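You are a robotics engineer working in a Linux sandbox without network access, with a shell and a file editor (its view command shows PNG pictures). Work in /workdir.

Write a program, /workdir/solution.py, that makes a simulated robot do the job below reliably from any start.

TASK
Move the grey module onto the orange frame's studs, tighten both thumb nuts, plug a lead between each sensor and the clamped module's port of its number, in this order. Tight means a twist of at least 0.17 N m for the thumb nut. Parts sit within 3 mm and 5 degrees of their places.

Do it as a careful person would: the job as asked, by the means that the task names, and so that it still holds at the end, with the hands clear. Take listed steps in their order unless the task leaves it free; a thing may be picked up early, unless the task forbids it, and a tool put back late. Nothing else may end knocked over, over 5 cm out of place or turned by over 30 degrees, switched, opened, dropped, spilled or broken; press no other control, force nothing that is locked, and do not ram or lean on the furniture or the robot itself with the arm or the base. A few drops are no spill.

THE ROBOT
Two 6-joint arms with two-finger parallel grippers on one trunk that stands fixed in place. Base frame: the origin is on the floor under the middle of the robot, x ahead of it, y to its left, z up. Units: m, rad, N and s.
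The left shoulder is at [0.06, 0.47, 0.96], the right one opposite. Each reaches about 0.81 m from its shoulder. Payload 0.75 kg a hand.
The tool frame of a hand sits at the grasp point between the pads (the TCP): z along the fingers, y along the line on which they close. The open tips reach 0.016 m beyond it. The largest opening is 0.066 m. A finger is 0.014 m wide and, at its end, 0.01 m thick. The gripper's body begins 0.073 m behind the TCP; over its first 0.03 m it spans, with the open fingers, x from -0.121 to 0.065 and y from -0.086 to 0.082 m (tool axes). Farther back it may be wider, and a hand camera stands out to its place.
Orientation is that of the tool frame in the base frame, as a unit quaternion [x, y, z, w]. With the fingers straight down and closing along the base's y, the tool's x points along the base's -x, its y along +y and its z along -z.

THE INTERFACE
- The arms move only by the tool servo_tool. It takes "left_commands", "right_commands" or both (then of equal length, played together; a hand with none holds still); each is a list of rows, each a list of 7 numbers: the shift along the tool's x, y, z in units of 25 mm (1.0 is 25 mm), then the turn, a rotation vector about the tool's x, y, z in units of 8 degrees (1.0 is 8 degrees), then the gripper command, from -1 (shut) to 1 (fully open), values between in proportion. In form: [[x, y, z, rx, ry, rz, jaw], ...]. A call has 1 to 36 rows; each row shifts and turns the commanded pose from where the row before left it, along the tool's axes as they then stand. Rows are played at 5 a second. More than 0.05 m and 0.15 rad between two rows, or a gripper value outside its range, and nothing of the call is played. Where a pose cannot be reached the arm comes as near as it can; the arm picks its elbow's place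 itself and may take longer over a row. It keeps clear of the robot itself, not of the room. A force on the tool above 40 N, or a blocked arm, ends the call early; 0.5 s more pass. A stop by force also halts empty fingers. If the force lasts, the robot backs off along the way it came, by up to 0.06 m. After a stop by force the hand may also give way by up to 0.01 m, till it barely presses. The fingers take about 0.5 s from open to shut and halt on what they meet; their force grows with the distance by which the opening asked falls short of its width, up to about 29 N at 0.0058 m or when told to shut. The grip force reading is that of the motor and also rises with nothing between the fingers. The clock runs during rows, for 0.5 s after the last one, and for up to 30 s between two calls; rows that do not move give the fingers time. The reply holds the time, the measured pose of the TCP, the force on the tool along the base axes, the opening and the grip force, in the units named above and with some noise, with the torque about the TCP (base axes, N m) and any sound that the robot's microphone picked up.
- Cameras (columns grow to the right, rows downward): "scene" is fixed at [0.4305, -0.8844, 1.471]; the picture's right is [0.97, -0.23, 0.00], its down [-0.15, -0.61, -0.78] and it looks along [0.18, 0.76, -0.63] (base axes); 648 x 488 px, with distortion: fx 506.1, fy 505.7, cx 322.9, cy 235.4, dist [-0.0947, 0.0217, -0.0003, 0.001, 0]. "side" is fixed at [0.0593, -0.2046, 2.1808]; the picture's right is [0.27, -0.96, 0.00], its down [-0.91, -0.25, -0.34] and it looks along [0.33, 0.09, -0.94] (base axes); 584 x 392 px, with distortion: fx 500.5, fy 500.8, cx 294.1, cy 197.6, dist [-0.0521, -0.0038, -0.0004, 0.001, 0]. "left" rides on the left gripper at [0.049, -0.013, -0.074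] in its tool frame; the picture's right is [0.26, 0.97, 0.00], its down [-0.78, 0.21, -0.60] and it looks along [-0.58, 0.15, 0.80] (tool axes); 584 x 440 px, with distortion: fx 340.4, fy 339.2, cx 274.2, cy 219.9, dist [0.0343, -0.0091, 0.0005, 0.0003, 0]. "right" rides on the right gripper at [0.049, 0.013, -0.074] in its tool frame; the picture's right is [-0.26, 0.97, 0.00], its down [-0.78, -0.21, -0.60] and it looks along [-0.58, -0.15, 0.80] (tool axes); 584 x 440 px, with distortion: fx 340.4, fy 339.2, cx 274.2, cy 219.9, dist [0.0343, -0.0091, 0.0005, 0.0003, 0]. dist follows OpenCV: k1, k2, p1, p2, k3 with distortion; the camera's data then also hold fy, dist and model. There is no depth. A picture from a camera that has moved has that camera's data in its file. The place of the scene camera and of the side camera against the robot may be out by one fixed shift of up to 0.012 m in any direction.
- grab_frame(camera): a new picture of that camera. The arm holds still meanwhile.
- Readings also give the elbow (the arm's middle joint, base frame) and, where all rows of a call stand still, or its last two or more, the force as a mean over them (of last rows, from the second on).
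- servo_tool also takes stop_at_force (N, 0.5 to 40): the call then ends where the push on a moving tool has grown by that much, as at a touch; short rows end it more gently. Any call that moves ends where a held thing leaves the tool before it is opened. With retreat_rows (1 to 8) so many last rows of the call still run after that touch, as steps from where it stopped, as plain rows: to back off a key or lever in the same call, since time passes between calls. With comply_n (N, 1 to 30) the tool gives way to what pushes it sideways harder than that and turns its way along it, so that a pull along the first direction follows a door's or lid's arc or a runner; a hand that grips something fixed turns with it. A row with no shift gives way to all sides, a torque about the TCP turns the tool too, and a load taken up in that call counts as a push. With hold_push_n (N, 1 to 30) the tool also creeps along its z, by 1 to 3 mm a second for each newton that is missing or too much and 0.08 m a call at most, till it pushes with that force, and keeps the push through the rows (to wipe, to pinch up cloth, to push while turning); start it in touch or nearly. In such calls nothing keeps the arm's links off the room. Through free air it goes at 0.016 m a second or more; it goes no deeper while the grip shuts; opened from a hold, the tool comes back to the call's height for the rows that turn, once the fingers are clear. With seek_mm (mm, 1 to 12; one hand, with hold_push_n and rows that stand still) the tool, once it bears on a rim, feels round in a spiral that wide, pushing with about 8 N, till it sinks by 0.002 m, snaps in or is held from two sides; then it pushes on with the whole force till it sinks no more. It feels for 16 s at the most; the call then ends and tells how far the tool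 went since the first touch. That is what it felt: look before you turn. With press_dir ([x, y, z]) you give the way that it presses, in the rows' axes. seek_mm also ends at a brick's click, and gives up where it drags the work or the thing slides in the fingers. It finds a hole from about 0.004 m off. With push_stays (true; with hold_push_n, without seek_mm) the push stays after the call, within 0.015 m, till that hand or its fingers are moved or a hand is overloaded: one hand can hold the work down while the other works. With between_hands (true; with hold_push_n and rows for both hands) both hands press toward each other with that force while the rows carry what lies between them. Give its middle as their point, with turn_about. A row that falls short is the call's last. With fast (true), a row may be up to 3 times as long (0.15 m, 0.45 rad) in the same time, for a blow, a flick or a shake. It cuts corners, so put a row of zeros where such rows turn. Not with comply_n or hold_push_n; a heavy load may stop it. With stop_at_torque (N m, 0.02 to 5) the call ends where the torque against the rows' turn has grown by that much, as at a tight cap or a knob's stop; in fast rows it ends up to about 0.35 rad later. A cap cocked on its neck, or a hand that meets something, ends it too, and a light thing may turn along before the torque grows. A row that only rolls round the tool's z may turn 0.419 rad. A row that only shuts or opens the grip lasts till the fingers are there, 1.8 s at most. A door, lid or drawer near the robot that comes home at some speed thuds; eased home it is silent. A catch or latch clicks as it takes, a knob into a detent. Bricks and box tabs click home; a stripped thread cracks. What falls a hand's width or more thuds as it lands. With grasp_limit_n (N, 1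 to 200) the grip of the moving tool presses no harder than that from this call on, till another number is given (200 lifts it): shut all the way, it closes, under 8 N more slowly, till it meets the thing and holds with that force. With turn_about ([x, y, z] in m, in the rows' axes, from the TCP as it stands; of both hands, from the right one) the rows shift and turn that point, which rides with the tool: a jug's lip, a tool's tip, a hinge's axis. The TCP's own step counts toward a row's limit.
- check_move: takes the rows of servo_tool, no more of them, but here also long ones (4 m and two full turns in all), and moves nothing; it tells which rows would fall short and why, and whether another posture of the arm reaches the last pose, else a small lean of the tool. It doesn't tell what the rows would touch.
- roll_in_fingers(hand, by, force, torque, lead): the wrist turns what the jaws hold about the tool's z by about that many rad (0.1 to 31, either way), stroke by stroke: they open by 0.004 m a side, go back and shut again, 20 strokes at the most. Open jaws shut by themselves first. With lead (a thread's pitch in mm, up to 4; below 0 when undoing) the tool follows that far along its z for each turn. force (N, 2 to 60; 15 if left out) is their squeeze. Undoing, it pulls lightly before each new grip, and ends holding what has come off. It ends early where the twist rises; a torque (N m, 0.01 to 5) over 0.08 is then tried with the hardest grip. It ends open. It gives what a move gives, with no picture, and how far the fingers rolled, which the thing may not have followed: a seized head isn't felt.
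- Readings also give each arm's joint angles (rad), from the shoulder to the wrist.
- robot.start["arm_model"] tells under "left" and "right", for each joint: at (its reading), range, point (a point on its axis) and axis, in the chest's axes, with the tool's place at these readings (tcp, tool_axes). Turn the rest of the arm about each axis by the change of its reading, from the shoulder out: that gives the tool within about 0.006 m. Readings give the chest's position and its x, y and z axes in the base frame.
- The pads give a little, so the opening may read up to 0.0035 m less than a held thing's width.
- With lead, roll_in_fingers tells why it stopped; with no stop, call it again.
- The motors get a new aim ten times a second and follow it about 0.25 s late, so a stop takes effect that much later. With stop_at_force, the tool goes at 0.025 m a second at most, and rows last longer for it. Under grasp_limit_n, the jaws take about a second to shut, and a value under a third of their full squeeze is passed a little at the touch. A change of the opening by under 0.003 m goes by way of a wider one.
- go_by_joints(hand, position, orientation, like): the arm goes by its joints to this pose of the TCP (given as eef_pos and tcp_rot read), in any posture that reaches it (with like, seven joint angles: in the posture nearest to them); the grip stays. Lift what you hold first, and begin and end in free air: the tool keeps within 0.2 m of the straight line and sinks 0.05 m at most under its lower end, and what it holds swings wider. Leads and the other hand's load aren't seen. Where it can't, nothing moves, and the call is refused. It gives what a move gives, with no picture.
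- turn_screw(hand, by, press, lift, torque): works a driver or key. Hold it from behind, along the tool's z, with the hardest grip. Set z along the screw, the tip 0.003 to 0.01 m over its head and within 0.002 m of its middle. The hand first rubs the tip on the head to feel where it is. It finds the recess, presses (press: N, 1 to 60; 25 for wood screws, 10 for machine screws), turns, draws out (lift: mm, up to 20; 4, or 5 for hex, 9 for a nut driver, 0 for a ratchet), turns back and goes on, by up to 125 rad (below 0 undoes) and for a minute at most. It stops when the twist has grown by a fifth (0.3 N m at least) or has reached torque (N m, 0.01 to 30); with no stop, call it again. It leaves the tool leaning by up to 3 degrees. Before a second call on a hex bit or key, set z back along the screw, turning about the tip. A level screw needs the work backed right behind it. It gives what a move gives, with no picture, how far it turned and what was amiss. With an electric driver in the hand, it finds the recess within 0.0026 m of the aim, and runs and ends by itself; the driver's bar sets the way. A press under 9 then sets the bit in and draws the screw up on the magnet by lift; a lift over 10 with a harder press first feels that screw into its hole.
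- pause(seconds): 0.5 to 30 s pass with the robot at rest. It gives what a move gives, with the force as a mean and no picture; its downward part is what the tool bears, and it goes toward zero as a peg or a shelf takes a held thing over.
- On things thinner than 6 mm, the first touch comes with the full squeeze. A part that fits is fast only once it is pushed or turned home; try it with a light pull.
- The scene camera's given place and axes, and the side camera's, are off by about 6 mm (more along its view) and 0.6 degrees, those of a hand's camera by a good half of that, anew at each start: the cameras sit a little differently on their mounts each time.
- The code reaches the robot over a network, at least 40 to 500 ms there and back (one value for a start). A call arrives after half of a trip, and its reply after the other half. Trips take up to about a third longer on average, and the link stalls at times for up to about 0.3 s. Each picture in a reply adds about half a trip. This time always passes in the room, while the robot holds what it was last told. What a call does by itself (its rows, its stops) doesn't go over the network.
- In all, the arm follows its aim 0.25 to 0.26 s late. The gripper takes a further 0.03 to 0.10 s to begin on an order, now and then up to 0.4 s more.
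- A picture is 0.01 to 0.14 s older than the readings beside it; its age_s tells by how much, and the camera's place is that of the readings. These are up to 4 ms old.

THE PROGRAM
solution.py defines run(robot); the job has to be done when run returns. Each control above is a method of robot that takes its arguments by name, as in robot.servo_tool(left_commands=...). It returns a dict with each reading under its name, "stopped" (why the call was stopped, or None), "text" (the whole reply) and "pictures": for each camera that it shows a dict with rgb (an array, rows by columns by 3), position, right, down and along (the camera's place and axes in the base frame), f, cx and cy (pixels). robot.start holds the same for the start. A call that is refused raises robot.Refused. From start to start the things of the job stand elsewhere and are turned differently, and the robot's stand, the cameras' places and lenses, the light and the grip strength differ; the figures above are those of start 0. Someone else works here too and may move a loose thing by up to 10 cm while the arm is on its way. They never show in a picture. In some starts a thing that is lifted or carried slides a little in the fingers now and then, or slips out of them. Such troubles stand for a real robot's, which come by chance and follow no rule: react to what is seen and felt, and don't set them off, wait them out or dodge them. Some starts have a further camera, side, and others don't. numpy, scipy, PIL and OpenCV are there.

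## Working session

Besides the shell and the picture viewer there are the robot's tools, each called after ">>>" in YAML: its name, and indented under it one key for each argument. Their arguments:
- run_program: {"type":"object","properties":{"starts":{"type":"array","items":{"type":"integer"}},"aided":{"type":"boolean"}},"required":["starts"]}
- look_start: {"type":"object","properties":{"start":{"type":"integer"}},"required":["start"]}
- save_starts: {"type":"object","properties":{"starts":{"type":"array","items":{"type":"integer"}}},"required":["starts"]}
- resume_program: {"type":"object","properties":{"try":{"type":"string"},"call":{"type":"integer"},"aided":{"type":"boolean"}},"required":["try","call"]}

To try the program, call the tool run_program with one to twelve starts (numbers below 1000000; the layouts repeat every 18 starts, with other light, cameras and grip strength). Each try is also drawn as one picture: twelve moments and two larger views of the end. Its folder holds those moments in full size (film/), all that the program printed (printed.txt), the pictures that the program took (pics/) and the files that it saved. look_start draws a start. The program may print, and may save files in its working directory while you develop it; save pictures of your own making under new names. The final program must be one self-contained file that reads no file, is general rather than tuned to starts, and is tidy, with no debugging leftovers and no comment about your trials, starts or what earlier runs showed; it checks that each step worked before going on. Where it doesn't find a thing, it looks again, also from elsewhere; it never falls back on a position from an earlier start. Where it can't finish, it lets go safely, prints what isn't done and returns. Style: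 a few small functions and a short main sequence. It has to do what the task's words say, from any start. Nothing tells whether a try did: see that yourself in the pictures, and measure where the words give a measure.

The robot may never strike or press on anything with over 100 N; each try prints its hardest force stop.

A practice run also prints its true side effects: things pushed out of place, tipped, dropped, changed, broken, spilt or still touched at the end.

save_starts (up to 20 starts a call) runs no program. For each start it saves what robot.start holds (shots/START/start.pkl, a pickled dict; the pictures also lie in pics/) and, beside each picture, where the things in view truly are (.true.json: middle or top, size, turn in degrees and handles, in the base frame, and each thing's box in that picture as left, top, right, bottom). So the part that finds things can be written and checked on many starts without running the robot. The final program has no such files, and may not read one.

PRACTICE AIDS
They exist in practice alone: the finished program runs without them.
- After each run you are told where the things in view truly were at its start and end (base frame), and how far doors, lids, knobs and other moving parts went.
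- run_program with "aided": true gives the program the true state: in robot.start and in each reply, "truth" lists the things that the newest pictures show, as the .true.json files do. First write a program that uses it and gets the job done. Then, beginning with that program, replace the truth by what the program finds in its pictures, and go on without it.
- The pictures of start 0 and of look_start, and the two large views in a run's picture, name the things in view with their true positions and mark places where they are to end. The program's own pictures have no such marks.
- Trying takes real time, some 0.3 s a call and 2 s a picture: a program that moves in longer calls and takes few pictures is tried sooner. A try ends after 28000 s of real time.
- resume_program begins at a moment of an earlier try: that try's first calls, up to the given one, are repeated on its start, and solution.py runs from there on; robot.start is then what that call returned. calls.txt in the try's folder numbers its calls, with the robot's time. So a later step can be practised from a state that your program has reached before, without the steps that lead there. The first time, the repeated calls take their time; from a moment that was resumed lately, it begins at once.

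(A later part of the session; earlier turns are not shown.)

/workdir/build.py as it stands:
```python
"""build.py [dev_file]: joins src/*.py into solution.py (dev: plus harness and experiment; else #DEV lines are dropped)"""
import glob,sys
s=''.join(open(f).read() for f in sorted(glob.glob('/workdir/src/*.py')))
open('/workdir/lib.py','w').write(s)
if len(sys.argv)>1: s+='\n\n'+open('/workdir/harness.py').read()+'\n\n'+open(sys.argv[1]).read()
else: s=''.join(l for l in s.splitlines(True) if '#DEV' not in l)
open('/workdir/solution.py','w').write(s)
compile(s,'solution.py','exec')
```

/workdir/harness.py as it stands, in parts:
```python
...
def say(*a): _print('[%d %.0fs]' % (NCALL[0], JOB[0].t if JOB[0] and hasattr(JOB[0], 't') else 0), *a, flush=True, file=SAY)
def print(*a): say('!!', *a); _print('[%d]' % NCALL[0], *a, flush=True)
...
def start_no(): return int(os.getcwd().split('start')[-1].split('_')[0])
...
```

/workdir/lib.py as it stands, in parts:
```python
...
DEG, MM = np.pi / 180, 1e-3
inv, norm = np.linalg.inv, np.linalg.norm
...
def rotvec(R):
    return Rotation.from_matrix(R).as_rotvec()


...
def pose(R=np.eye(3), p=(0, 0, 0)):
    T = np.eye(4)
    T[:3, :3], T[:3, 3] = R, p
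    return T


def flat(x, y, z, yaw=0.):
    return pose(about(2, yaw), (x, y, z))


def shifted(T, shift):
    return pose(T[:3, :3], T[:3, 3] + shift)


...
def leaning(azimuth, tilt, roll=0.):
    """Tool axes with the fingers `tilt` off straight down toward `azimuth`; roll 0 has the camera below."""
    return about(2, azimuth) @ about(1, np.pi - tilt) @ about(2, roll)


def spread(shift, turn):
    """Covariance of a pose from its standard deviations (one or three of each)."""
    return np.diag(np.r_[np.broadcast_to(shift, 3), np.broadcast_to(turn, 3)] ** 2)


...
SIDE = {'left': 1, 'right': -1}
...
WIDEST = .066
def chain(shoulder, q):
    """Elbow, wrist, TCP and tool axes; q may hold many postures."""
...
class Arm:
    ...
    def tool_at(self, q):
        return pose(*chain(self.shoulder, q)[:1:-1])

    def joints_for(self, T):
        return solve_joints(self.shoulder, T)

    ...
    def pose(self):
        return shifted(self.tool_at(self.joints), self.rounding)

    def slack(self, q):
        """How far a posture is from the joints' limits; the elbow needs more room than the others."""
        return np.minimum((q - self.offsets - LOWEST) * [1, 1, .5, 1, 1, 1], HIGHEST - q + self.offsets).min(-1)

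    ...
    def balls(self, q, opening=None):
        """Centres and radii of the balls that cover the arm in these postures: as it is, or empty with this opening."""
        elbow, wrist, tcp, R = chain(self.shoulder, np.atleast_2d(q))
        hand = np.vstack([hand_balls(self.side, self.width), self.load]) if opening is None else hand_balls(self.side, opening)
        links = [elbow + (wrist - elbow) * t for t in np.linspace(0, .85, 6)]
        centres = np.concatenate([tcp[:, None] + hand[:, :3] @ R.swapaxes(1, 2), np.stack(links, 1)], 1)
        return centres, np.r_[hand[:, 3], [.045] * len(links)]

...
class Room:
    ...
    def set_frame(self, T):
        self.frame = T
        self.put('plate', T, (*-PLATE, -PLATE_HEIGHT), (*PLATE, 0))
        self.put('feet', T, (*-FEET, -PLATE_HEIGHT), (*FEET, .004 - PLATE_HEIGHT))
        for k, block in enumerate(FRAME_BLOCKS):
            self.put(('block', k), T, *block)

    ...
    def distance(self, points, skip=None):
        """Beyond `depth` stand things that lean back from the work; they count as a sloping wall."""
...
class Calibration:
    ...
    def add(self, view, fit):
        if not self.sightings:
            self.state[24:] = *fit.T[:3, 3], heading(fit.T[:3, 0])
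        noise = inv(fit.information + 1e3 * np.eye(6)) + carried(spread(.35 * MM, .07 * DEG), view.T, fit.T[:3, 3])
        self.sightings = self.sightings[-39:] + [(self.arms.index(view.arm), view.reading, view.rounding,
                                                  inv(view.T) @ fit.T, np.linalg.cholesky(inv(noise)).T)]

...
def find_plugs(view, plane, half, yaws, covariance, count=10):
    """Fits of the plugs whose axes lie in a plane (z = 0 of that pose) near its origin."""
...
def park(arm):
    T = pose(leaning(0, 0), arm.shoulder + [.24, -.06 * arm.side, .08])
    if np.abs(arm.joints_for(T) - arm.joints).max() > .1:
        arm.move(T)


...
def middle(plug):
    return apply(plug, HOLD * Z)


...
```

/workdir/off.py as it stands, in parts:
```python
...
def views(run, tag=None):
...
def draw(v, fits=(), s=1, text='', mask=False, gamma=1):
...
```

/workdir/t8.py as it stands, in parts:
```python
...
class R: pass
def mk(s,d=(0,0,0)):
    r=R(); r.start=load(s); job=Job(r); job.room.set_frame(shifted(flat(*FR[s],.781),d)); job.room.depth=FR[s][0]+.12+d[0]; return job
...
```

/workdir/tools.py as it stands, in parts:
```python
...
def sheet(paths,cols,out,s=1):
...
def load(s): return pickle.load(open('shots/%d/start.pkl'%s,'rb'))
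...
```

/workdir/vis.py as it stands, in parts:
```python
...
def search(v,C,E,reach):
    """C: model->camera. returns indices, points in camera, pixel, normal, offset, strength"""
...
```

```bash
cd /workdir; cat lg.sh; cat off.py show.py t8.py; ls runs | tail -12; ls runs/030_start3 | head -30; grep -h "robot's body" runs/0*/say.txt | cut -c1-420 | head -12
```

```text
#!/bin/bash
# lg.sh run pattern
sed -n '/shift/,$p' runs/$1/say.txt | grep -E "$2" | sed 's/array//g; s/np.float64//g; s/  */ /g; s/\[ /[/g' | cut -c1-${3:-190}
import pickle, os, glob
os.system('python3 /workdir/build.py --lib') if False else None
exec(''.join(open(f).read() for f in sorted(glob.glob('/workdir/src/*.py'))))
from tools import sheet, lab
np.set_printoptions(precision=2, suppress=True, linewidth=170)
def mmdeg(g): return np.round(g * np.r_[[1000] * 3, [57.3] * 3], 1)
def say(*a): print(*a)
def tag(t): pass
def views(run, tag=None):
    V = []
    for e in pickle.load(open('/workdir/runs/%s/log.pkl' % run, 'rb')):
        if tag and not e['tag'].startswith(tag): continue
        T = e['T']
        v = View(dict(rgb=cv2.imdecode(e['jpg'], 1), f=e['focal'][0], fy=e['focal'][1], cx=e['centre'][0], cy=e['centre'][1], dist=e['dist'], right=T[:3, 0], down=T[:3, 1], along=T[:3, 2], position=T[:3, 3]))
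        v.e = e; v.gape = e['gape']
        for hull in finger_hulls(e['gape']): v.cover(apply(inv(e['lens']), hull))
        V.append(v)
    return V
def draw(v, fits=(), s=1, text='', mask=False, gamma=1):
    im = v.rgb[..., ::-1].copy()
    if gamma != 1: im = (255 * (im / 255.) ** gamma).astype(np.uint8)
    if mask: im[v.free == 0] = im[v.free == 0] // 2 + np.uint8([0, 0, 70])
    im = cv2.resize(im, None, fx=s, fy=s, interpolation=cv2.INTER_CUBIC)
    for model, T in fits:
        C = inv(v.T) @ T; P, n, o, w = match_edges(v, C, model(inv(C)[:3, 3]), 2)
        for p, oo, ww in zip(v.pixels(P), o, w):
            cv2.circle(im, tuple(np.int32(((p + .5) * s - .5) * 8)), 9, (0, 255, 0) if abs(oo) < 1 and ww > .3 else (255, 0, 255), -1, cv2.LINE_AA, 3)
    cv2.putText(im, str(text), (5, 20), 0, .6, (0, 255, 255), 2)
    return im
def crop(v, im, point, half, s=1):
    u = v.project(np.array(point)) * s; return cv2.getRectSubPix(im, (int(2 * half * s),) * 2, (float(u[0]), float(u[1])))
import sys; from off import *
def show(run,tags=None,cols=3,s=1,pick=None,gamma=.8):
    V=[v for v in views(run) if not tags or v.e['tag'] in tags]
    if pick: V=[V[k] for k in pick if -len(V)<=k<len(V)]
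    sheet([draw(v,text='%s %s %d'%(v.e['tag'],v.e['hand'],v.e['n']),gamma=gamma) for v in V],cols,'v/a.png',s); return V
def films(run,pick=None,cols=3,box=(0,0,648,488),s=1,out='v/b.png'):
    P=sorted(glob.glob('runs/%s/pics/*scene.png'%run))
    if pick: P=[P[k] for k in pick if -len(P)<=k<len(P)]
    ims=[]
    for p in P:
        im=cv2.imread(p)[box[1]:box[3],box[0]:box[2]].copy(); cv2.putText(im,p.split('/')[-1][:4],(5,20),0,.6,(0,255,255),2); ims.append(im)
    sheet(ims,cols,out,s)
from off import *; from tools import load, truth
import time
FR={0:(.55,-.051),1:(.552,-.047),2:(.497,.042),3:(.506,-.103),4:(.45,0),5:(.40,-.051),6:(.498,-.1),7:(.448,-.006),8:(.445,-.098),9:(.549,0),10:(.45,0),11:(.45,.052),12:(.546,-.051),13:(.551,.003),14:(.445,-.056),15:(.445,.052),16:(.511,.031),17:(.499,-.105)}
class R: pass
def mk(s,d=(0,0,0)):
    r=R(); r.start=load(s); job=Job(r); job.room.set_frame(shifted(flat(*FR[s],.781),d)); job.room.depth=FR[s][0]+.12+d[0]; return job
if __name__=='__main__':
  for s,d in [(9,(0,0,0)),(9,(.012,0,0)),(9,(.009,0,-.009)),(13,(.012,0,0)),(13,(.009,0,-.009)),(0,(.012,0,0)),(0,(.008,.008,-.005)),(16,(.008,-.008,-.005)),(2,(.008,-.008,-.005)),(3,(.008,.008,-.005))]:
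    job=mk(s,d); t=[t for t in truth(s) if 'module' in t['name']][0]; T=shifted(flat(*t['centre'][:2],.7413,np.radians(t['yaw']+90)),d); out=[]
    for k in range(3):
        try: arm,G,P,last=module_plan(job,T)
        except Trouble as e: out.append('FAIL'); break
        out.append((arm.hand,'tilt',round(np.degrees(between(G[:3,2],-Z))),'camdown' if G[2,0]<0 else 'camup','y',round((G[1,3]+.008*G[1,2])*1000),'to',(inv(job.room.frame)@P)[:2,3].round(2).tolist(),'lean',round(between(P[:3,2],Z)/DEG),'slack',round(float(arm.slack(arm.joints_for(P@G))),2))); T=P
        if last: break
    print(s,d,*out)
027_start3
027_start8
028_start4
029_start11
029_start3
029_start4
029_start9
030_start11
030_start3
030_start4
030_start5
030_start9
calls.txt
ck_survey.pkl
film
film.png
log.pkl
moves.pkl
pics
printed.txt
say.txt
solution.py
[156 466s] servo_tool {} | right hand out of reach, approached as far as the arm can: row 33 (row 33: the arm would meet the robot's body; short by 0.005 m and 0.035 rad)
[157 468s] servo_tool {} | right hand out of reach, approached as far as the arm can: row 4 (row 4: the arm would meet the robot's body; short by 0.003 m and 0.017 rad)
[209 606s] servo_tool {} | right hand out of reach, approached as far as the arm can: row 31 (row 31: the arm would meet the robot's body; short by 0.006 m and 0.052 rad)
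[210 612s] servo_tool {} | right hand out of reach, approached as far as the arm can: row 28 (row 28: the arm would meet the robot's body; short by 0.003 m and 0.017 rad)
[90 269s] servo_tool {} | right hand out of reach, approached as far as the arm can: row 4 (row 4: the arm would meet the robot's body; short by 0.005 m and 0.0 rad)
[91 270s] servo_tool {} | right hand out of reach, approached as far as the arm can: row 1 (row 1: the arm would meet the robot's body; short by 0.009 m and 0.017 rad)
[92 271s] servo_tool {} | right hand out of reach, approached as far as the arm can: row 1 (row 1: the arm would meet the robot's body; short by 0.009 m and 0.017 rad)
[93 271s] servo_tool {} | right hand out of reach, approached as far as the arm can: row 1 (row 1: the arm would meet the robot's body; short by 0.01 m and 0.017 rad)
[94 272s] servo_tool {} | right hand out of reach, approached as far as the arm can: row 1 (row 1: the arm would meet the robot's body; short by 0.01 m and 0.017 rad)
[95 273s] servo_tool {} | right hand out of reach, approached as far as the arm can: row 1 (row 1: the arm would meet the robot's body; short by 0.01 m and 0.017 rad)
[149 396s] servo_tool {} | right hand out of reach, approached as far as the arm can: row 21 (row 21: the arm would meet the robot's body; short by 0.004 m and 0.035 rad)
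[150 397s] servo_tool {} | right hand out of reach, approached as far as the arm can: row 1 (row 1: the arm would meet the robot's body; short by 0.005 m and 0.035 rad)
```

```bash
cd /workdir; for s in 3 11; do echo "== $s"; grep -E "!!|plugs|push|peck|snap" runs/030_start$s/say.txt | cut -c1-200 | tail -n +3 | head -70; done
```

```text
== 3
[112 319s] plugs [[384.0, -392.0, 747.0], [431.0, -334.0, 747.0]] [np.float64(1.92), np.float64(2.16)]
[185 474s] peck [0. 0.] at [0.53 0.47 7.72] False
[195 482s] peck [-0.4 -0.4] at [ 0.16  0.43 12.29] False
[206 490s] peck [-0.4 -0.8] at [ 1.37 -0.61 12.07] False
[217 499s] peck [-0.8 -0.4] at [-0.02  0.1   7.67] False
[230 509s] servo_tool {} | heard: snap
[230 509s] push 8 [1.3  0.05 2.37] [-4.9 -6.  15.3]
[230 509s] peck [-1.2 -0.4] at [ 0.1  -0.35  2.37] True
[267 569s] push 8 [0.53 0.19 2.16] [-2.5 -2.4 11.4]
[268 569s] servo_tool {} | heard: snap
[268 569s] push 11 [0.17 0.11 0.24] [-6.2 -3.9 13.8]
[268 569s] peck [0. 0.] at [0.17 0.11 0.24] True
[275 582s] plugs [[460.0, -349.0, 747.0], [426.0, -335.0, 747.0]] [np.float64(2.35), np.float64(2.14)]
[348 744s] servo_tool {} | heard: snap
[348 744s] push 8 [0.91 1.11 0.98] [-5.5 -6.8 15. ]
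[348 744s] peck [0. 0.] at [0.91 1.11 0.98] True
[388 822s] push 8 [-0.43 -0.28  3.96] [-7.  -5.3 12.8]
[389 823s] push 11 [-0.45 -0.2   3.43] [-8.3 -4.  18.1]
[390 824s] push 15 [-0.69 -0.4   2.53] [-7.9 -5.  20.5]
[391 825s] push 20 [-0.37 -0.06  1.88] [-14.4  -8.9  28.2]
[392 826s] peck [0. 0.] at [-0.41 -0.04  2.9 ] True
[399 838s] plugs [] []
[402 849s] plugs [[536.0, -334.0, 747.0], [576.0, -336.0, 747.0]] [np.float64(2.68), np.float64(2.88)]
[487 1002s] servo_tool {} | heard: snap
[487 1002s] push 8 [0.58 0.34 2.57] [ 4.2  4.4 10. ]
[487 1002s] peck [0. 0.] at [0.58 0.34 2.57] True
[522 1072s] push 8 [0.21 1.72 2.8 ] [-11.8  -5.2  14.6]
[523 1073s] push 11 [0.04 1.22 0.89] [ 4.1  3.1 10.7]
[524 1074s] servo_tool {} | heard: snap
[524 1074s] push 15 [-0.45  0.93 -0.74] [ 8.8  4.3 12.7]
[524 1074s] peck [0. 0.] at [-0.45  0.93 -0.74] True
[531 1086s] plugs [] []
[534 1096s] plugs [] []
[537 1106s] plugs [] []
[539 1112s] plugs [] []
[542 1124s] plugs [] []
[545 1139s] plugs [] []
[547 1148s] plugs [] []
[550 1160s] plugs [] []
[553 1174s] plugs [] []
[556 1190s] plugs [] []
[558 1195s] plugs [] []
[560 1199s] plugs [] []
[562 1206s] plugs [] []
[564 1211s] plugs [] []
[566 1221s] plugs [] []
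[570 1242s] plugs [] []
[572 1249s] plugs [] []
[575 1263s] plugs [] []
[575 1263s] !! lead 4 pick no loose lead is to be seen
[592 1293s] !! cpu 147
== 11
[81 254s] plugs [[351.0, -197.0, 746.0], [404.0, -192.0, 746.0], [311.0, -190.0, 746.0]] [np.float64(1.75), np.float64(2.02), np.float64(1.56)]
[161 426s] push 8 [0.68 0.8  3.43] [-4.7 -8.8 14.6]
[162 427s] servo_tool {} | heard: snap
[162 427s] push 11 [ 0.4   0.39 -0.03] [-1.1  0.9 14.6]
[162 427s] peck [0. 0.] at [ 0.4   0.39 -0.03] True
[197 494s] push 8 [-0.13  0.6   3.11] [ -7.4 -10.4  14.1]
[198 495s] servo_tool {} | heard: snap
[198 495s] push 11 [-0.09  0.11 -1.13] [ 4.1  5.8 13.2]
[198 495s] peck [0. 0.] at [-0.09  0.11 -1.13] True
[205 511s] plugs [[443.0, -197.0, 746.0], [403.0, -191.0, 746.0]] [np.float64(2.22), np.float64(2.02)]
[277 667s] servo_tool {} | heard: snap
[277 667s] push 8 [0.14 0.12 0.3 ] [-5.6 -7.1 13.8]
[277 667s] peck [0. 0.] at [0.14 0.12 0.3 ] True
[316 745s] push 8 [ 0.44 -0.02  3.42] [-1.2 -1.9 13.1]
[317 746s] servo_tool {} | heard: snap
[317 746s] push 11 [-0.28 -0.05 -0.7 ] [-1.7 -2.1 14.2]
[317 746s] peck [0. 0.] at [-0.28 -0.05 -0.7 ] True
[324 759s] plugs [] []
[327 770s] plugs [[527.0, -196.0, 746.0], [490.0, -211.0, 746.0]] [np.float64(2.64), np.float64(2.45)]
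[394 919s] servo_tool {} | heard: snap
[394 919s] push 8 [ 0.49  0.03 -0.16] [ -6.9 -12.5  15.8]
[394 919s] peck [0. 0.] at [ 0.49  0.03 -0.16] True
[431 998s] servo_tool {} | heard: snap
[431 998s] push 8 [-0.27 -0.2  -0.66] [-3.2 -2.  11.6]
[431 998s] peck [0. 0.] at [-0.27 -0.2  -0.66] True
[438 1011s] plugs [] []
[441 1022s] plugs [] []
[444 1032s] plugs [] []
[446 1038s] plugs [] []
[449 1051s] plugs [] []
[452 1065s] plugs [] []
[455 1080s] plugs [] []
[458 1095s] plugs [] []
[461 1109s] plugs [] []
[464 1125s] plugs [] []
[466 1130s] plugs [] []
[468 1134s] plugs [] []
[470 1142s] plugs [] []
[472 1147s] plugs [] []
[475 1161s] plugs [] []
[478 1176s] plugs [] []
[481 1190s] plugs [] []
[484 1206s] plugs [] []
[484 1206s] !! lead 4 pick no loose lead is to be seen
[502 1241s] !! cpu 128
```

```bash
cd /workdir; python3 -c "
from show import *
V=[v for v in views('030_start3') if 528<=v.e['n']<=548]
V+=[v for v in views('030_start11') if 436<=v.e['n']<=453]
sheet([draw(v,text='%s %d'%(v.e['hand'],v.e['n']),gamma=.8) for v in V[:3]+V[6:7]+V[7:12]],3,'v/a.png',.85)
print([v.e['n'] for v in V])
"
```

```text
[531, 534, 537, 539, 542, 545, 547, 438, 441, 444, 446, 449, 452]
```

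View /workdir/v/a.png

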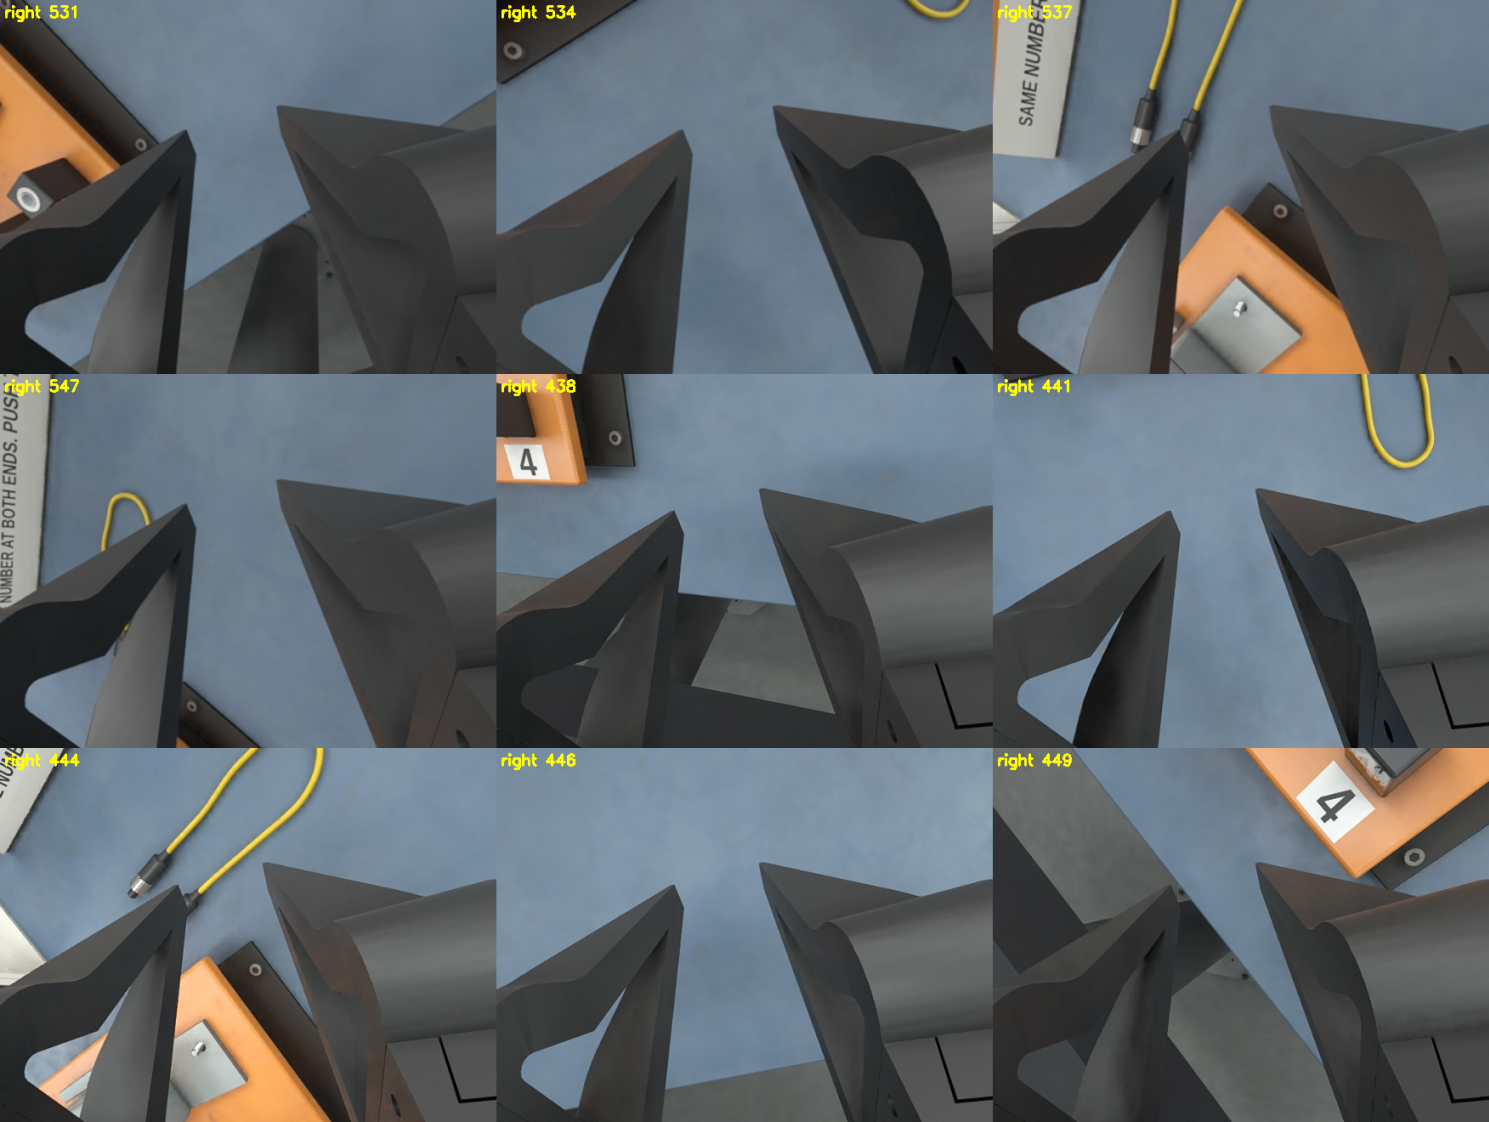

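```bash
cd /workdir; cat > t26.py <<'E'
from t8 import *
for run,s,n in (('030_start3',3,537),('030_start11',11,444)):
    v=[v for v in views(run) if v.e['n']==n][0]; job=mk(s); job.room.set_frame(v.e['frame']); job.room.depth=v.e['frame'][0,3]+.12
    p=v.e['frame'][:3,3]+(.15,-.19,-.042)
    for f in find_plugs(v,flat(*p[:2],job.room.table+.007),.2,np.arange(0,360,10)*DEG,spread([.004,.004,.0015],[.05,.05,.15])): print(run,middle(f.T),f.share,f.support,job.room.distance(middle(f.T)))
import re
for run in sorted(glob.glob('runs/0*/say.txt')):
    L=[int(l[1:].split()[0]) for l in open(run) if "robot's body" in l]
    if not L or not os.path.exists(run.replace('say.txt','moves.pkl')): continue
    M=pickle.load(open(run.replace('say.txt','moves.pkl'),'rb'))
    for m in M:
        if m['n'] in L:
            sh=np.array([.06,.47*SIDE[m['hand']],.96]); e,w,t,R=chain(sh,m['after']); print(run[5:16],m['n'],m['hand'],m['tag'],'q',m['after'],'elbow',e,'wrist',w,'tcp',t,'x',R[:,0])
E
python3 t26.py
```

```text
030_start3 [ 0.7  -0.24  0.75] 0.7089087698841467 45.37016127258539 -0.0767469089462981
030_start11 [ 0.64 -0.08  0.75] 0.8512169611150104 64.6924890447408 -0.06401266770730141
030_start4/ 156 right first q [ 0.95  0.15  2.22  0.39  0.83 -0.5 ] elbow [ 0.12 -0.39  1.25] wrist [ 0.24 -0.22  1.03] tcp [ 0.2  -0.19  0.84] x [-0.39 -0.92 -0.05]
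030_start4/ 157 right first q [ 0.96  0.13  2.23  0.33  0.83 -0.43] elbow [ 0.12 -0.39  1.25] wrist [ 0.24 -0.21  1.04] tcp [ 0.2  -0.19  0.84] x [-0.4  -0.92 -0.03]
030_start4/ 209 right first q [ 0.92  0.17  2.21  0.46  0.86 -0.6 ] elbow [ 0.13 -0.38  1.25] wrist [ 0.25 -0.22  1.03] tcp [ 0.19 -0.18  0.84] x [-0.37 -0.93 -0.05]
030_start4/ 210 right first q [ 0.94  0.15  2.22  0.4   0.85 -0.54] elbow [ 0.12 -0.39  1.25] wrist [ 0.25 -0.22  1.03] tcp [ 0.19 -0.19  0.84] x [-0.37 -0.93 -0.03]
030_start5/ 90 right pick q [ 0.79  0.3   2.37 -0.19  0.6   2.52] elbow [ 0.16 -0.37  1.23] wrist [ 0.26 -0.27  0.96] tcp [ 0.26 -0.3   0.76] x [-0.    0.99 -0.16]
030_start5/ 91 right pick q [ 0.79  0.3   2.37 -0.2   0.59  2.52] elbow [ 0.16 -0.37  1.23] wrist [ 0.26 -0.27  0.96] tcp [ 0.26 -0.3   0.76] x [-0.    0.99 -0.16]
030_start5/ 92 right pick q [ 0.79  0.3   2.37 -0.2   0.59  2.52] elbow [ 0.16 -0.37  1.23] wrist [ 0.26 -0.27  0.96] tcp [ 0.26 -0.3   0.76] x [-0.    0.99 -0.16]
030_start5/ 93 right pick q [ 0.79  0.3   2.37 -0.2   0.59  2.52] elbow [ 0.16 -0.37  1.23] wrist [ 0.26 -0.27  0.96] tcp [ 0.26 -0.3   0.76] x [-0.01  0.99 -0.16]
030_start5/ 94 right pick q [ 0.79  0.3   2.37 -0.2   0.59  2.52] elbow [ 0.16 -0.37  1.23] wrist [ 0.26 -0.27  0.96] tcp [ 0.26 -0.3   0.76] x [-0.01  0.99 -0.16]
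030_start5/ 95 right pick q [ 0.79  0.3   2.37 -0.2   0.59  2.52] elbow [ 0.16 -0.37  1.23] wrist [ 0.26 -0.27  0.96] tcp [ 0.26 -0.3   0.76] x [-0.01  0.99 -0.16]
030_start5/ 149 right first q [ 0.82  0.17  2.24  0.7   1.11 -1.04] elbow [ 0.13 -0.39  1.25] wrist [ 0.27 -0.24  1.02] tcp [ 0.16 -0.19  0.87] x [-0.19 -0.97 -0.16]
030_start5/ 150 right first q [ 0.82  0.17  2.24  0.7   1.11 -1.04] elbow [ 0.13 -0.39  1.25] wrist [ 0.27 -0.24  1.02] tcp [ 0.16 -0.19  0.87] x [-0.19 -0.97 -0.15]
030_start5/ 243 right second q [ 1.13  0.03  2.44 -0.37  0.77  0.48] elbow [ 0.09 -0.41  1.26] wrist [ 0.17 -0.24  1.02] tcp [ 0.21 -0.27  0.83] x [-0.6  -0.8   0.01]
030_start5/ 244 right second q [ 1.13  0.03  2.44 -0.34  0.77  0.44] elbow [ 0.09 -0.41  1.26] wrist [ 0.17 -0.24  1.02] tcp [ 0.21 -0.27  0.83] x [-0.59 -0.81  0.02]
```

View /workdir/start0/pics/000_scene.png

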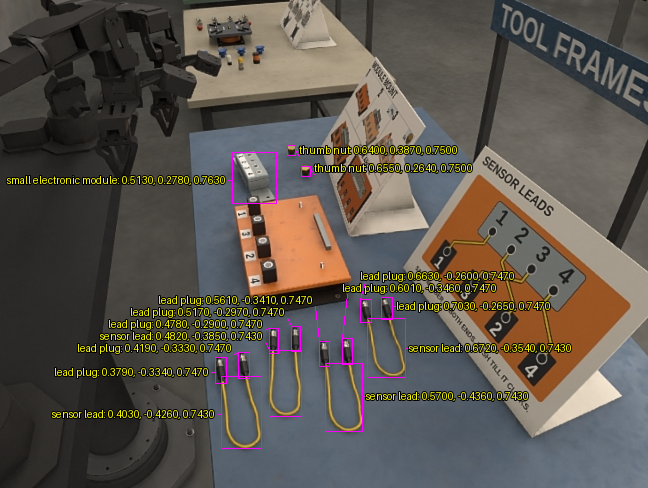

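View /workdir/start0/pics/000_side.png

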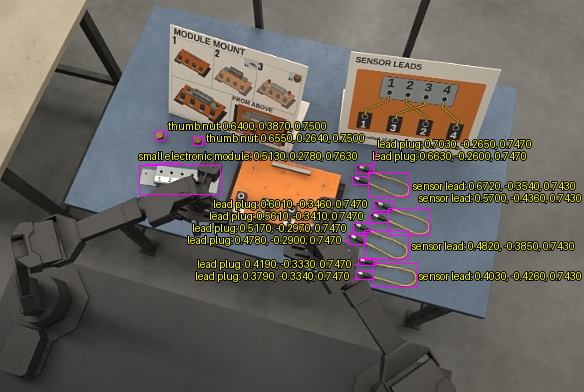

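```bash
cd /workdir; cat > e15.py <<'E'
def experiment(job):
    import re
    rng = np.random.default_rng(start_no()); out = []
    for arm in job.arms: park(arm)
    for arm in job.arms:
        for n in range(110):
            s = arm.side; y = s * rng.uniform(0, .45); down = n % 3 == 0
            R = leaning(rng.uniform(-3, 3), rng.uniform(0, 35) * DEG, rng.uniform(-2, 2))
            a = pose(R, (rng.uniform(.05, .22), y * .7, 1.04) if down else (.38, y, rng.uniform(.7, .98)))
            Ts = [shifted(a, (-Z if down else -X) * .01 * k) for k in range(28)]
            qs = np.array([arm.joints_for(T) for T in Ts])
            if arm.slack(qs[0]) < .03: continue
            good = np.cumprod(arm.slack(qs) > .02).sum(); Ts = Ts[:good]
            path = [arm.tool_at(q) for q in np.linspace(arm.aim, qs[0], 9)] + Ts[1:]
            rows = [np.r_[(D := inv(A) @ B)[:3, 3] / .025, rotvec(D[:3, :3]) / (8 * DEG), 1].round(5).tolist() for A, B in zip(path, path[1:])]
            try: r = job.robot.robot.check_move(**{arm.hand + '_commands': rows})
            except Exception as e: say('refused', e); continue
            out.append((arm.hand, qs[:good], r['text']))
            if n < 6: say(r['text'][:500])
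    pickle.dump(out, open('probe.pkl', 'wb'))
E
python3 build.py e15.py
```

```text
(no output)
```

>>> run_program:
  starts: [4,5]
  aided: true

```text
start 4: the program ran to its end; ended at 58 s after 196 calls; force stops 0; side effects: none; picture: runs/031_start4/film.png
truly, at the start (base frame, m): small electronic module middle [0.314, 0.247, 0.763], turned -90.0 degrees; thumb nut middle [0.444, 0.385, 0.75], turned -88.0 degrees; thumb nut middle [0.54, 0.29, 0.75], turned -38.0 degrees; sensor lead middle [0.287, -0.363, 0.748]; lead plug middle [0.303, -0.273, 0.749], turned -22.0 degrees; lead plug middle [0.333, -0.285, 0.747], turned -37.0 degrees; sensor lead middle [0.42, -0.387, 0.743]; lead plug middle [0.396, -0.298, 0.747], turned 3.0 degrees; lead plug middle [0.437, -0.292, 0.747], turned 3.0 degrees; sensor lead middle [0.5, -0.366, 0.743]; lead plug middle [0.471, -0.275, 0.747], turned -178.0 degrees; lead plug middle [0.51, -0.271, 0.747], turned -175.0 degrees; sensor lead middle [0.574, -0.28, 0.743]; lead plug middle [0.61, -0.192, 0.747], turned 142.0 degrees; lead plug middle [0.643, -0.214, 0.747], turned 145.0 degrees
truly, at the end (base frame, m): small electronic module middle [0.314, 0.247, 0.763], turned -90.0 degrees; thumb nut middle [0.444, 0.385, 0.75], turned -88.0 degrees; thumb nut middle [0.54, 0.29, 0.75], turned -38.0 degrees; sensor lead middle [0.287, -0.363, 0.748]; lead plug middle [0.303, -0.273, 0.749], turned -22.0 degrees; lead plug middle [0.333, -0.285, 0.747], turned -37.0 degrees; sensor lead middle [0.42, -0.387, 0.743]; lead plug middle [0.396, -0.298, 0.747], turned 3.0 degrees; lead plug middle [0.437, -0.292, 0.747], turned 3.0 degrees; sensor lead middle [0.5, -0.366, 0.743]; lead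 plug middle [0.471, -0.275, 0.747], turned -178.0 degrees; lead plug middle [0.51, -0.271, 0.747], turned -175.0 degrees; sensor lead middle [0.574, -0.28, 0.743]; lead plug middle [0.61, -0.192, 0.747], turned 142.0 degrees; lead plug middle [0.643, -0.214, 0.747], turned 145.0 degrees
[2] cpu 4

start 5: the program ran to its end; ended at 26 s after 198 calls; force stops 0; side effects: none; picture: runs/031_start5/film.png
truly, at the start (base frame, m): small electronic module middle [0.343, 0.288, 0.763], turned -74.0 degrees; thumb nut middle [0.572, 0.215, 0.75], turned -80.0 degrees; thumb nut middle [0.447, 0.29, 0.75], turned -2.0 degrees; sensor lead middle [0.278, -0.387, 0.743]; lead plug middle [0.259, -0.294, 0.747], turned 176.0 degrees; lead plug middle [0.299, -0.294, 0.747], turned 178.0 degrees; sensor lead middle [0.356, -0.376, 0.743]; lead plug middle [0.347, -0.281, 0.747], turned 169.0 degrees; lead plug middle [0.387, -0.286, 0.747], turned 172.0 degrees; sensor lead middle [0.446, -0.394, 0.745]; lead plug middle [0.428, -0.3, 0.747], turned -2.0 degrees; lead plug middle [0.468, -0.304, 0.748], turned -53.0 degrees; sensor lead middle [0.499, -0.379, 0.747]; lead plug middle [0.512, -0.287, 0.747], turned -21.0 degrees; lead plug middle [0.548, -0.296, 0.747], turned -20.0 degrees
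truly, at the end (base frame, m): small electronic module middle [0.343, 0.288, 0.763], turned -74.0 degrees; thumb nut middle [0.572, 0.215, 0.75], turned -80.0 degrees; thumb nut middle [0.447, 0.29, 0.75], turned -2.0 degrees; sensor lead middle [0.278, -0.387, 0.743]; lead plug middle [0.259, -0.294, 0.747], turned 176.0 degrees; lead plug middle [0.299, -0.294, 0.747], turned 178.0 degrees; sensor lead middle [0.356, -0.376, 0.743]; lead plug middle [0.347, -0.281, 0.747], turned 169.0 degrees; lead plug middle [0.387, -0.286, 0.747], turned 172.0 degrees; sensor lead middle [0.446, -0.394, 0.745]; lead plug middle [0.428, -0.3, 0.747], turned -2.0 degrees; lead plug middle [0.468, -0.304, 0.748], turned -53.0 degrees; sensor lead middle [0.499, -0.379, 0.747]; lead plug middle [0.512, -0.287, 0.747], turned -21.0 degrees; lead plug middle [0.548, -0.296, 0.747], turned -20.0 degrees; wiring chart middle [0.701, -0.411, 0.873], turned -90.0 degrees
[2] cpu 3
```

```bash
cd /workdir; head -c 2500 runs/031_start4/say.txt; cat > t27.py <<'E'
from off import *
import re
D=pickle.load(open('runs/031_start4/probe.pkl','rb'))+pickle.load(open('runs/031_start5/probe.pkl','rb'))
print(len(D)); import collections
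print(collections.Counter(re.sub(r'[\d.,]+','',t)[:90] for _,_,t in D).most_common(8))
E
python3 t27.py
```

```text
[2 11s] left hand would fall short: row 25, 26, 27, 28, 29, 30, 31, 32, 33, 34, 35 (row 25: the arm would meet the robot's body; short by 0.007 m and 0.0 rad; no clear posture reaches the last pose from here)
[2 11s] left hand would fall short: row 29, 30, 31, 32, 33, 34, 35 (row 29: the arm would meet the robot's body; short by 0.005 m and 0.0 rad; no clear posture reaches the last pose from here)
[2 11s] every row is in reach
[2 11s] left hand would fall short: row 26, 27, 28, 29, 30, 31, 32, 33, 34, 35 (row 26: the arm would meet the robot's body; short by 0.012 m and 0.0 rad; no clear posture reaches the last pose from here)
[2 11s] left hand would fall short: row 30, 31, 32, 33, 34, 35 (row 30: the arm would meet the robot's body; short by 0.004 m and 0.0 rad; no clear posture reaches the last pose from here)
[2 11s] every row is in reach
[2 11s] right hand would fall short: row 27, 28, 29, 30, 31, 32, 33, 34, 35 (row 27: the arm would meet the robot's body; short by 0.009 m and 0.0 rad; no clear posture reaches the last pose from here)
[2 11s] right hand would fall short: row 24, 25, 26, 27, 28, 29, 30, 31, 32, 33, 34, 35 (row 24: the arm would meet the robot's body; short by 0.008 m and 0.0 rad; no clear posture reaches the last pose from here)
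[2 11s] every row is in reach
[2 11s] right hand would fall short: row 32, 33, 34, 35 (row 32: the arm would meet the robot's body; short by 0.004 m and 0.0 rad; no clear posture reaches the last pose from here; it does with the tool turned by [-0.192, 0.175, 0.0] rad about the base axes)
[2 11s] right hand would fall short: row 21, 22, 23, 24, 25, 26, 27, 28, 29, 30, 31, 32, 33, 34, 35 (row 21: the arm would meet the robot's body; short by 0.004 m and 0.0 rad; no clear posture reaches the last pose from here)
[2 11s] right hand would fall short: row 23, 24, 25, 26, 27, 28, 29, 30, 31, 32, 33, 34, 35 (row 23: the arm would meet the robot's body; short by 0.006 m and 0.0 rad; no clear posture reaches the last pose from here)
[2 11s] !! cpu 4
390
[('every row is in reach', 130), ("left hand would fall short: row          (row : the arm would meet the robot's body; short", 39), ("right hand would fall short: row          (row : the arm would meet the robot's body; shor", 36), ("left hand would fall short: row           (row : the arm would meet the robot's body; shor", 19), ("right hand would fall short: row           (row : the arm would meet the robot's body; sho", 18), ("right hand would fall short: row         (row : the arm would meet the robot's body; short", 13), ("left hand would fall short: row         (row : the arm would meet the robot's body; short ", 12), ("right hand would fall short: row     (row : the arm would meet the robot's body; short by ", 8)]
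```

```bash
cd /workdir; cat > t27.py <<'E'
from t8 import *
import re
D=pickle.load(open('runs/031_start4/probe.pkl','rb'))+pickle.load(open('runs/031_start5/probe.pkl','rb'))
job=mk(4); HIT=[]; FREE=[]
for hand,qs,t in D:
    arm=getattr(job,hand); m=re.search(r"\(row (\d+): the arm would meet the robot's body; short by ([\d.]+) m and ([\d.]+)",t)
    if m and int(m[1])>9:
        k=int(m[1])-8; 
        if float(m[3])>.02: continue
        f=min(float(m[2])/.01,1.3); q=qs[k]+(qs[k-1]-qs[k])*f; HIT.append((arm,q)); FREE+= [(arm,x) for x in qs[:k-1:3]]
    elif 'every' in t: FREE+=[(arm,x) for x in qs[::-3]]
def B(L):
    C=[];R=None
    for arm,q in L:
        c,R=arm.balls(q,WIDEST); C.append(c[0]*[1,arm.side,1])
    return np.array(C),R
H,R=B(HIT); F,_=B(FREE); print(len(H),len(F))
def box(p,lo,hi):
    out=np.abs(p-(np.add(lo,hi))/2)-np.subtract(hi,lo)/2; return norm(np.maximum(out,0),axis=-1)+np.minimum(out.max(-1),0)
def dist(C,a):
    d=box(C,(-1,-1,0),(a[0],1,a[1]))
    r=norm(C[...,:2]-(.06,.47),axis=-1)-a[2]; h=C[...,2]-a[3]
    return (np.minimum(d,np.hypot(np.maximum(r,0),np.maximum(h,0))+np.minimum(np.maximum(r,h),0))-R).min(1)
from scipy.optimize import least_squares
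r=least_squares(lambda a:np.r_[dist(H,a),np.minimum(dist(F,a),0)],[.15,.83,.08,1.],loss='soft_l1',f_scale=.004); print(r.x*1000,np.percentile(dist(H,r.x)*1000,[0,5,25,50,75,95,100]),np.percentile(dist(F,r.x)*1000,[0,1,5]))
d=dist(H,r.x)
for k in np.argsort(-d)[:14]:
    c=H[k]; j=(c[:,0]-R).argmin(); print(round(d[k]*1000),'tcp',c[1],'minx',c[j],R[j],HIT[k][1])
E
python3 t27.py
```

```text
260 2524
[176.45 838.23  74.62 951.93] [-15.18  -6.69  -1.27   0.42   1.98   8.16  28.74] [-12.42   3.59  16.23]
29 tcp [0.25 0.43 0.87] minx [0.04 0.47 1.27] 0.045 [-0.06 -0.25  2.53 -0.2   1.17  1.48]
26 tcp [0.21 0.42 0.84] minx [0.13 0.5  1.26] 0.045 [-0.45  0.04  2.66  0.63  0.91 -1.29]
20 tcp [0.26 0.34 0.79] minx [0.14 0.42 1.25] 0.045 [-0.54  0.1   2.55  0.31  0.52  2.62]
20 tcp [0.2  0.37 0.87] minx [0.09 0.46 1.26] 0.045 [-0.41 -0.1   2.46 -0.05  1.29  2.49]
20 tcp [0.2  0.37 0.87] minx [0.03 0.49 1.26] 0.045 [ 0.66 -0.33  2.59  0.09  1.16  2.21]
18 tcp [0.16 0.44 0.92] minx [0.02 0.51 1.26] 0.045 [ 0.7  -0.39  2.54 -0.07  1.33 -2.33]
16 tcp [0.13 0.38 0.9 ] minx [0.01 0.52 1.26] 0.045 [ 0.79 -0.45  2.6   0.04  1.08 -1.31]
15 tcp [0.22 0.45 0.81] minx [0.07 0.47 1.27] 0.045 [ 0.03 -0.16  2.74 -0.48  0.5  -0.46]
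13 tcp [0.17 0.4  0.89] minx [-0.02  0.49  1.26] 0.045 [ 0.22 -0.46  2.65  0.35  1.33  2.26]
12 tcp [0.25 0.44 0.89] minx [-0.02  0.47  1.26] 0.045 [ 0.04 -0.45  2.6  -0.21  1.14  1.65]
11 tcp [0.25 0.39 0.77] minx [0.16 0.44 1.25] 0.045 [-0.31  0.15  2.63  0.09  0.52  2.37]
9 tcp [0.28 0.02 0.72] minx [0.14 0.23 1.14] 0.045 [ 1.24  0.76  1.67 -0.84  0.7   0.97]
9 tcp [0.22 0.2  0.83] minx [0.15 0.33 1.22] 0.045 [ 0.97  0.37  1.92  0.26  1.16 -2.73]
8 tcp [0.19 0.38 0.82] minx [0.17 0.47 1.24] 0.045 [ 0.02  0.18  2.53 -0.44  0.91 -1.88]
```

```bash
cd /workdir; grep -h -i -E "left the|slip|thud|fell|drop" runs/0*/say.txt runs/0*/printed.txt | cut -c1-200 | sort | uniq -c | head -20; awk -F'[][ ]' '$2>=372 && $2<=396' runs/030_start3/say.txt | cut -c1-260 | sed 's/array//g; s/  */ /g'; ./lg.sh 030_start9 'push|peck|held plug|pull' 170 | tail -42
```

```text
      1     raise Trouble('a part slipped out of the %s hand' % self.hand)
      1 <run_path>.Trouble: a part slipped out of the left hand
      1 [106 328s] servo_tool {} | heard: thud, thud, thud
      1 [152 398s] servo_tool {} | heard: thud, thud
      1 [159 469s] servo_tool {} | heard: thud, thud
      1 [201 477s] servo_tool {} | stopped in row 3 (left hand): the held thing left the tool; the commanded pose is now the measured one
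      1 [212 614s] servo_tool {} | heard: thud, thud
      1 [246 595s] servo_tool {} | heard: thud
      1 [279 623s] servo_tool {} | heard: thud
      1 [331 1066s] servo_tool {} | stopped in row 1 (left hand): the held thing left the tool; the commanded pose is now the measured one
      1 [414 1236s] servo_tool {'stop_at_torque': 0.17} | stopped in row 28 (right hand): the held thing left the tool; the commanded pose is now the measured one
      1 [54 196s] !! mount_module: a part slipped out of the left hand
      1 [54 196s] servo_tool {} | stopped in row 15 (left hand): the held thing left the tool; the commanded pose is now the measured one
      1 [54] mount_module: a part slipped out of the left hand
      1 fit_nut: a part slipped out of the left hand
[372 802s] course 22 0.83
[375 811s] film [([0.547, -0.052, 0.845], 1), ([0.445, 0.013, 0.837], 4), ([0.447, -0.138, 0.836], 8), ([0.538, -0.076, 0.969], 1)]
[377 814s] held plug [ 0.2 -0.19 -0.08] alpha 67 33 0.57 0.0135 [('true', ([-4.3, -6.4, -0.3]), 1, 'est', 3)]
[388 822s] push 8 [-0.43 -0.28 3.96] [-7. -5.3 12.8]
[389 823s] push 11 [-0.45 -0.2 3.43] [-8.3 -4. 18.1]
[390 824s] push 15 [-0.69 -0.4 2.53] [-7.9 -5. 20.5]
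[391 825s] push 20 [-0.37 -0.06 1.88] [-14.4 -8.9 28.2]
[392 826s] pull 1.0
[392 826s] peck [0. 0.] at [-0.41 -0.04 2.9 ] True
[185 523s] held plug [-1.09 -0.16 1.17] alpha 67 42 0.77 0.0134 [('true', ([-4.8, 4.7, 1.3]), 2, 'est', 2)]
[193 532s] push 8 [0.01 0.39 2.85] [-5.9 -4.7 12.9]
[194 534s] push 11 [0.1 0.54 -1.56] [-10.1 -8.6 15.8]
[194 534s] peck [0. 0.] at [0.1 0.54 -1.56] True
[257 705s] held plug [0.43 0.14 0.22] alpha 64 47 0.8 0.0134 [('true', ([-4.9, 2.3, 0.1]), 9, 'est', 13)]
[266 725s] held plug [-0.3 -0.1 -0.01] alpha 67 49 0.85 0.0133 [('true', ([-4.4, 2.3, 0.9]), 4, 'est', 3)]
[275 736s] push 8 [-0.34 0.36 -0.08] [-6.2 -5.7 15. ]
[275 736s] peck [0. 0.] at [-0.34 0.36 -0.08] True
[292 766s] held plug [-0.29 -0.09 -0.37] alpha 70 41 0.71 0.0134 [('true', ([-4.4, 3.1, 0.3]), 4, 'est', 5)]
[300 794s] held plug [-0.09 -0.16 0.33] alpha 67 44 0.75 0.0133 [('true', ([-4.8, 4.4, 0.9]), 2, 'est', 3)]
[311 807s] push 8 [0.36 -0.28 4.52] [4.7 4.6 14. ]
[312 808s] push 11 [0.73 -0.17 3.32] [-6.1 -5.7 19.3]
[313 809s] push 15 [0.56 -0.35 2.8 ] [-4.2 -1.9 21.2]
[314 810s] push 20 [0.6 -0.24 2.31] [1.9 1.4 26.6]
[315 812s] pull 2.5
[315 812s] peck [0. 0.] at [-0.48 -1.2 4.85] True
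[377 971s] held plug [-0.75 0.16 -0.98] alpha 64 46 0.83 0.0135 [('true', ([-5.1, 2.4, -0.5]), 10, 'est', 13)]
[386 993s] held plug [0.57 -0.04 -0.11] alpha 60 39 0.69 0.0134 [('true', ([-5.1, 2.5, 0.8]), 2, 'est', 5)]
[394 1004s] peck [0. 0.] at [0.35 1.41 9.46] False
[397 1006s] held plug [-1.11 0.02 0.72] alpha 64 45 0.82 0.0132 [('true', ([-4.9, 3.7, 1.1]), 5, 'est', 4)]
[405 1016s] push 8 [-0.29 1.2 3.31] [-1.9 0.1 10.8]
[406 1017s] push 11 [-0.23 0.88 0.77] [-1.9 -2.6 14.2]
[406 1017s] peck [0. -0.4] at [-0.23 0.48 0.77] True
[424 1063s] held plug [-0.82 -0.08 0.37] alpha 65 45 0.77 0.0134 [('true', ([-5. , 2.1, -0.2]), 1, 'est', 1)]
[432 1088s] held plug [0.14 -0.06 -0.31] alpha 67 50 0.84 0.0134 [('true', ([-4. , 4.3, 1.7]), 2, 'est', 2)]
[441 1099s] push 8 [-0.05 0.3 0.15] [-4. -1.9 10.7]
[442 1100s] push 11 [-0.33 -0.12 -1.43] [9.8 7.3 4.2]
[442 1100s] peck [0. 0.] at [-0.33 -0.12 -1.43] True
[505 1262s] held plug [-1.39 -0.01 -0.43] alpha 63 42 0.75 0.0134 [('true', ([-4.9, 3.4, 0.4]), 5, 'est', 10)]
[514 1284s] held plug [-0.66 -0.05 0.43] alpha 66 50 0.89 0.0134 [('true', ([-4.9, 2.9, 0.4]), 5, 'est', 3)]
[520 1291s] push 8 [-0.21 0.3 -0.06] [-3.7 -1.7 11.1]
[520 1291s] peck [0. 0.] at [-0.21 0.3 -0.06] True
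[537 1324s] held plug [0.04 -0.06 0.02] alpha 69 47 0.8 0.0137 [('true', ([-4.4, 3.3, 0.6]), 5, 'est', 6)]
[545 1352s] held plug [-0.07 -0.16 0.22] alpha 68 50 0.83 0.0136 [('true', ([-4.5, 4.2, 0. ]), 1, 'est', 2)]
[553 1361s] peck [0. 0.] at [2.57 -2.01 7.66] False
[556 1363s] held plug [0.06 -0.03 -0.35] alpha 67 51 0.86 0.0136 [('true', ([-5.7, 37.5, -10.8]), 2, 'est', 0), ('true', ([-4.7, 4.5, 2.2]), 1, 'est', 0)]
[566 1375s] push 8 [0.83 0.18 2.63] [2.3 -0.7 12.9]
[567 1376s] push 11 [0.86 0.1 1.93] [-5.3 -5.2 15.4]
[568 1377s] push 15 [0.82 0.05 1.94] [9.6 4.9 14.3]
[569 1378s] push 20 [0.54 -0.69 0.16] [8.6 4.1 22. ]
[570 1379s] pull 2.2
[570 1379s] peck [0. 0.] at [-1.23 -2.29 2.38] True
```

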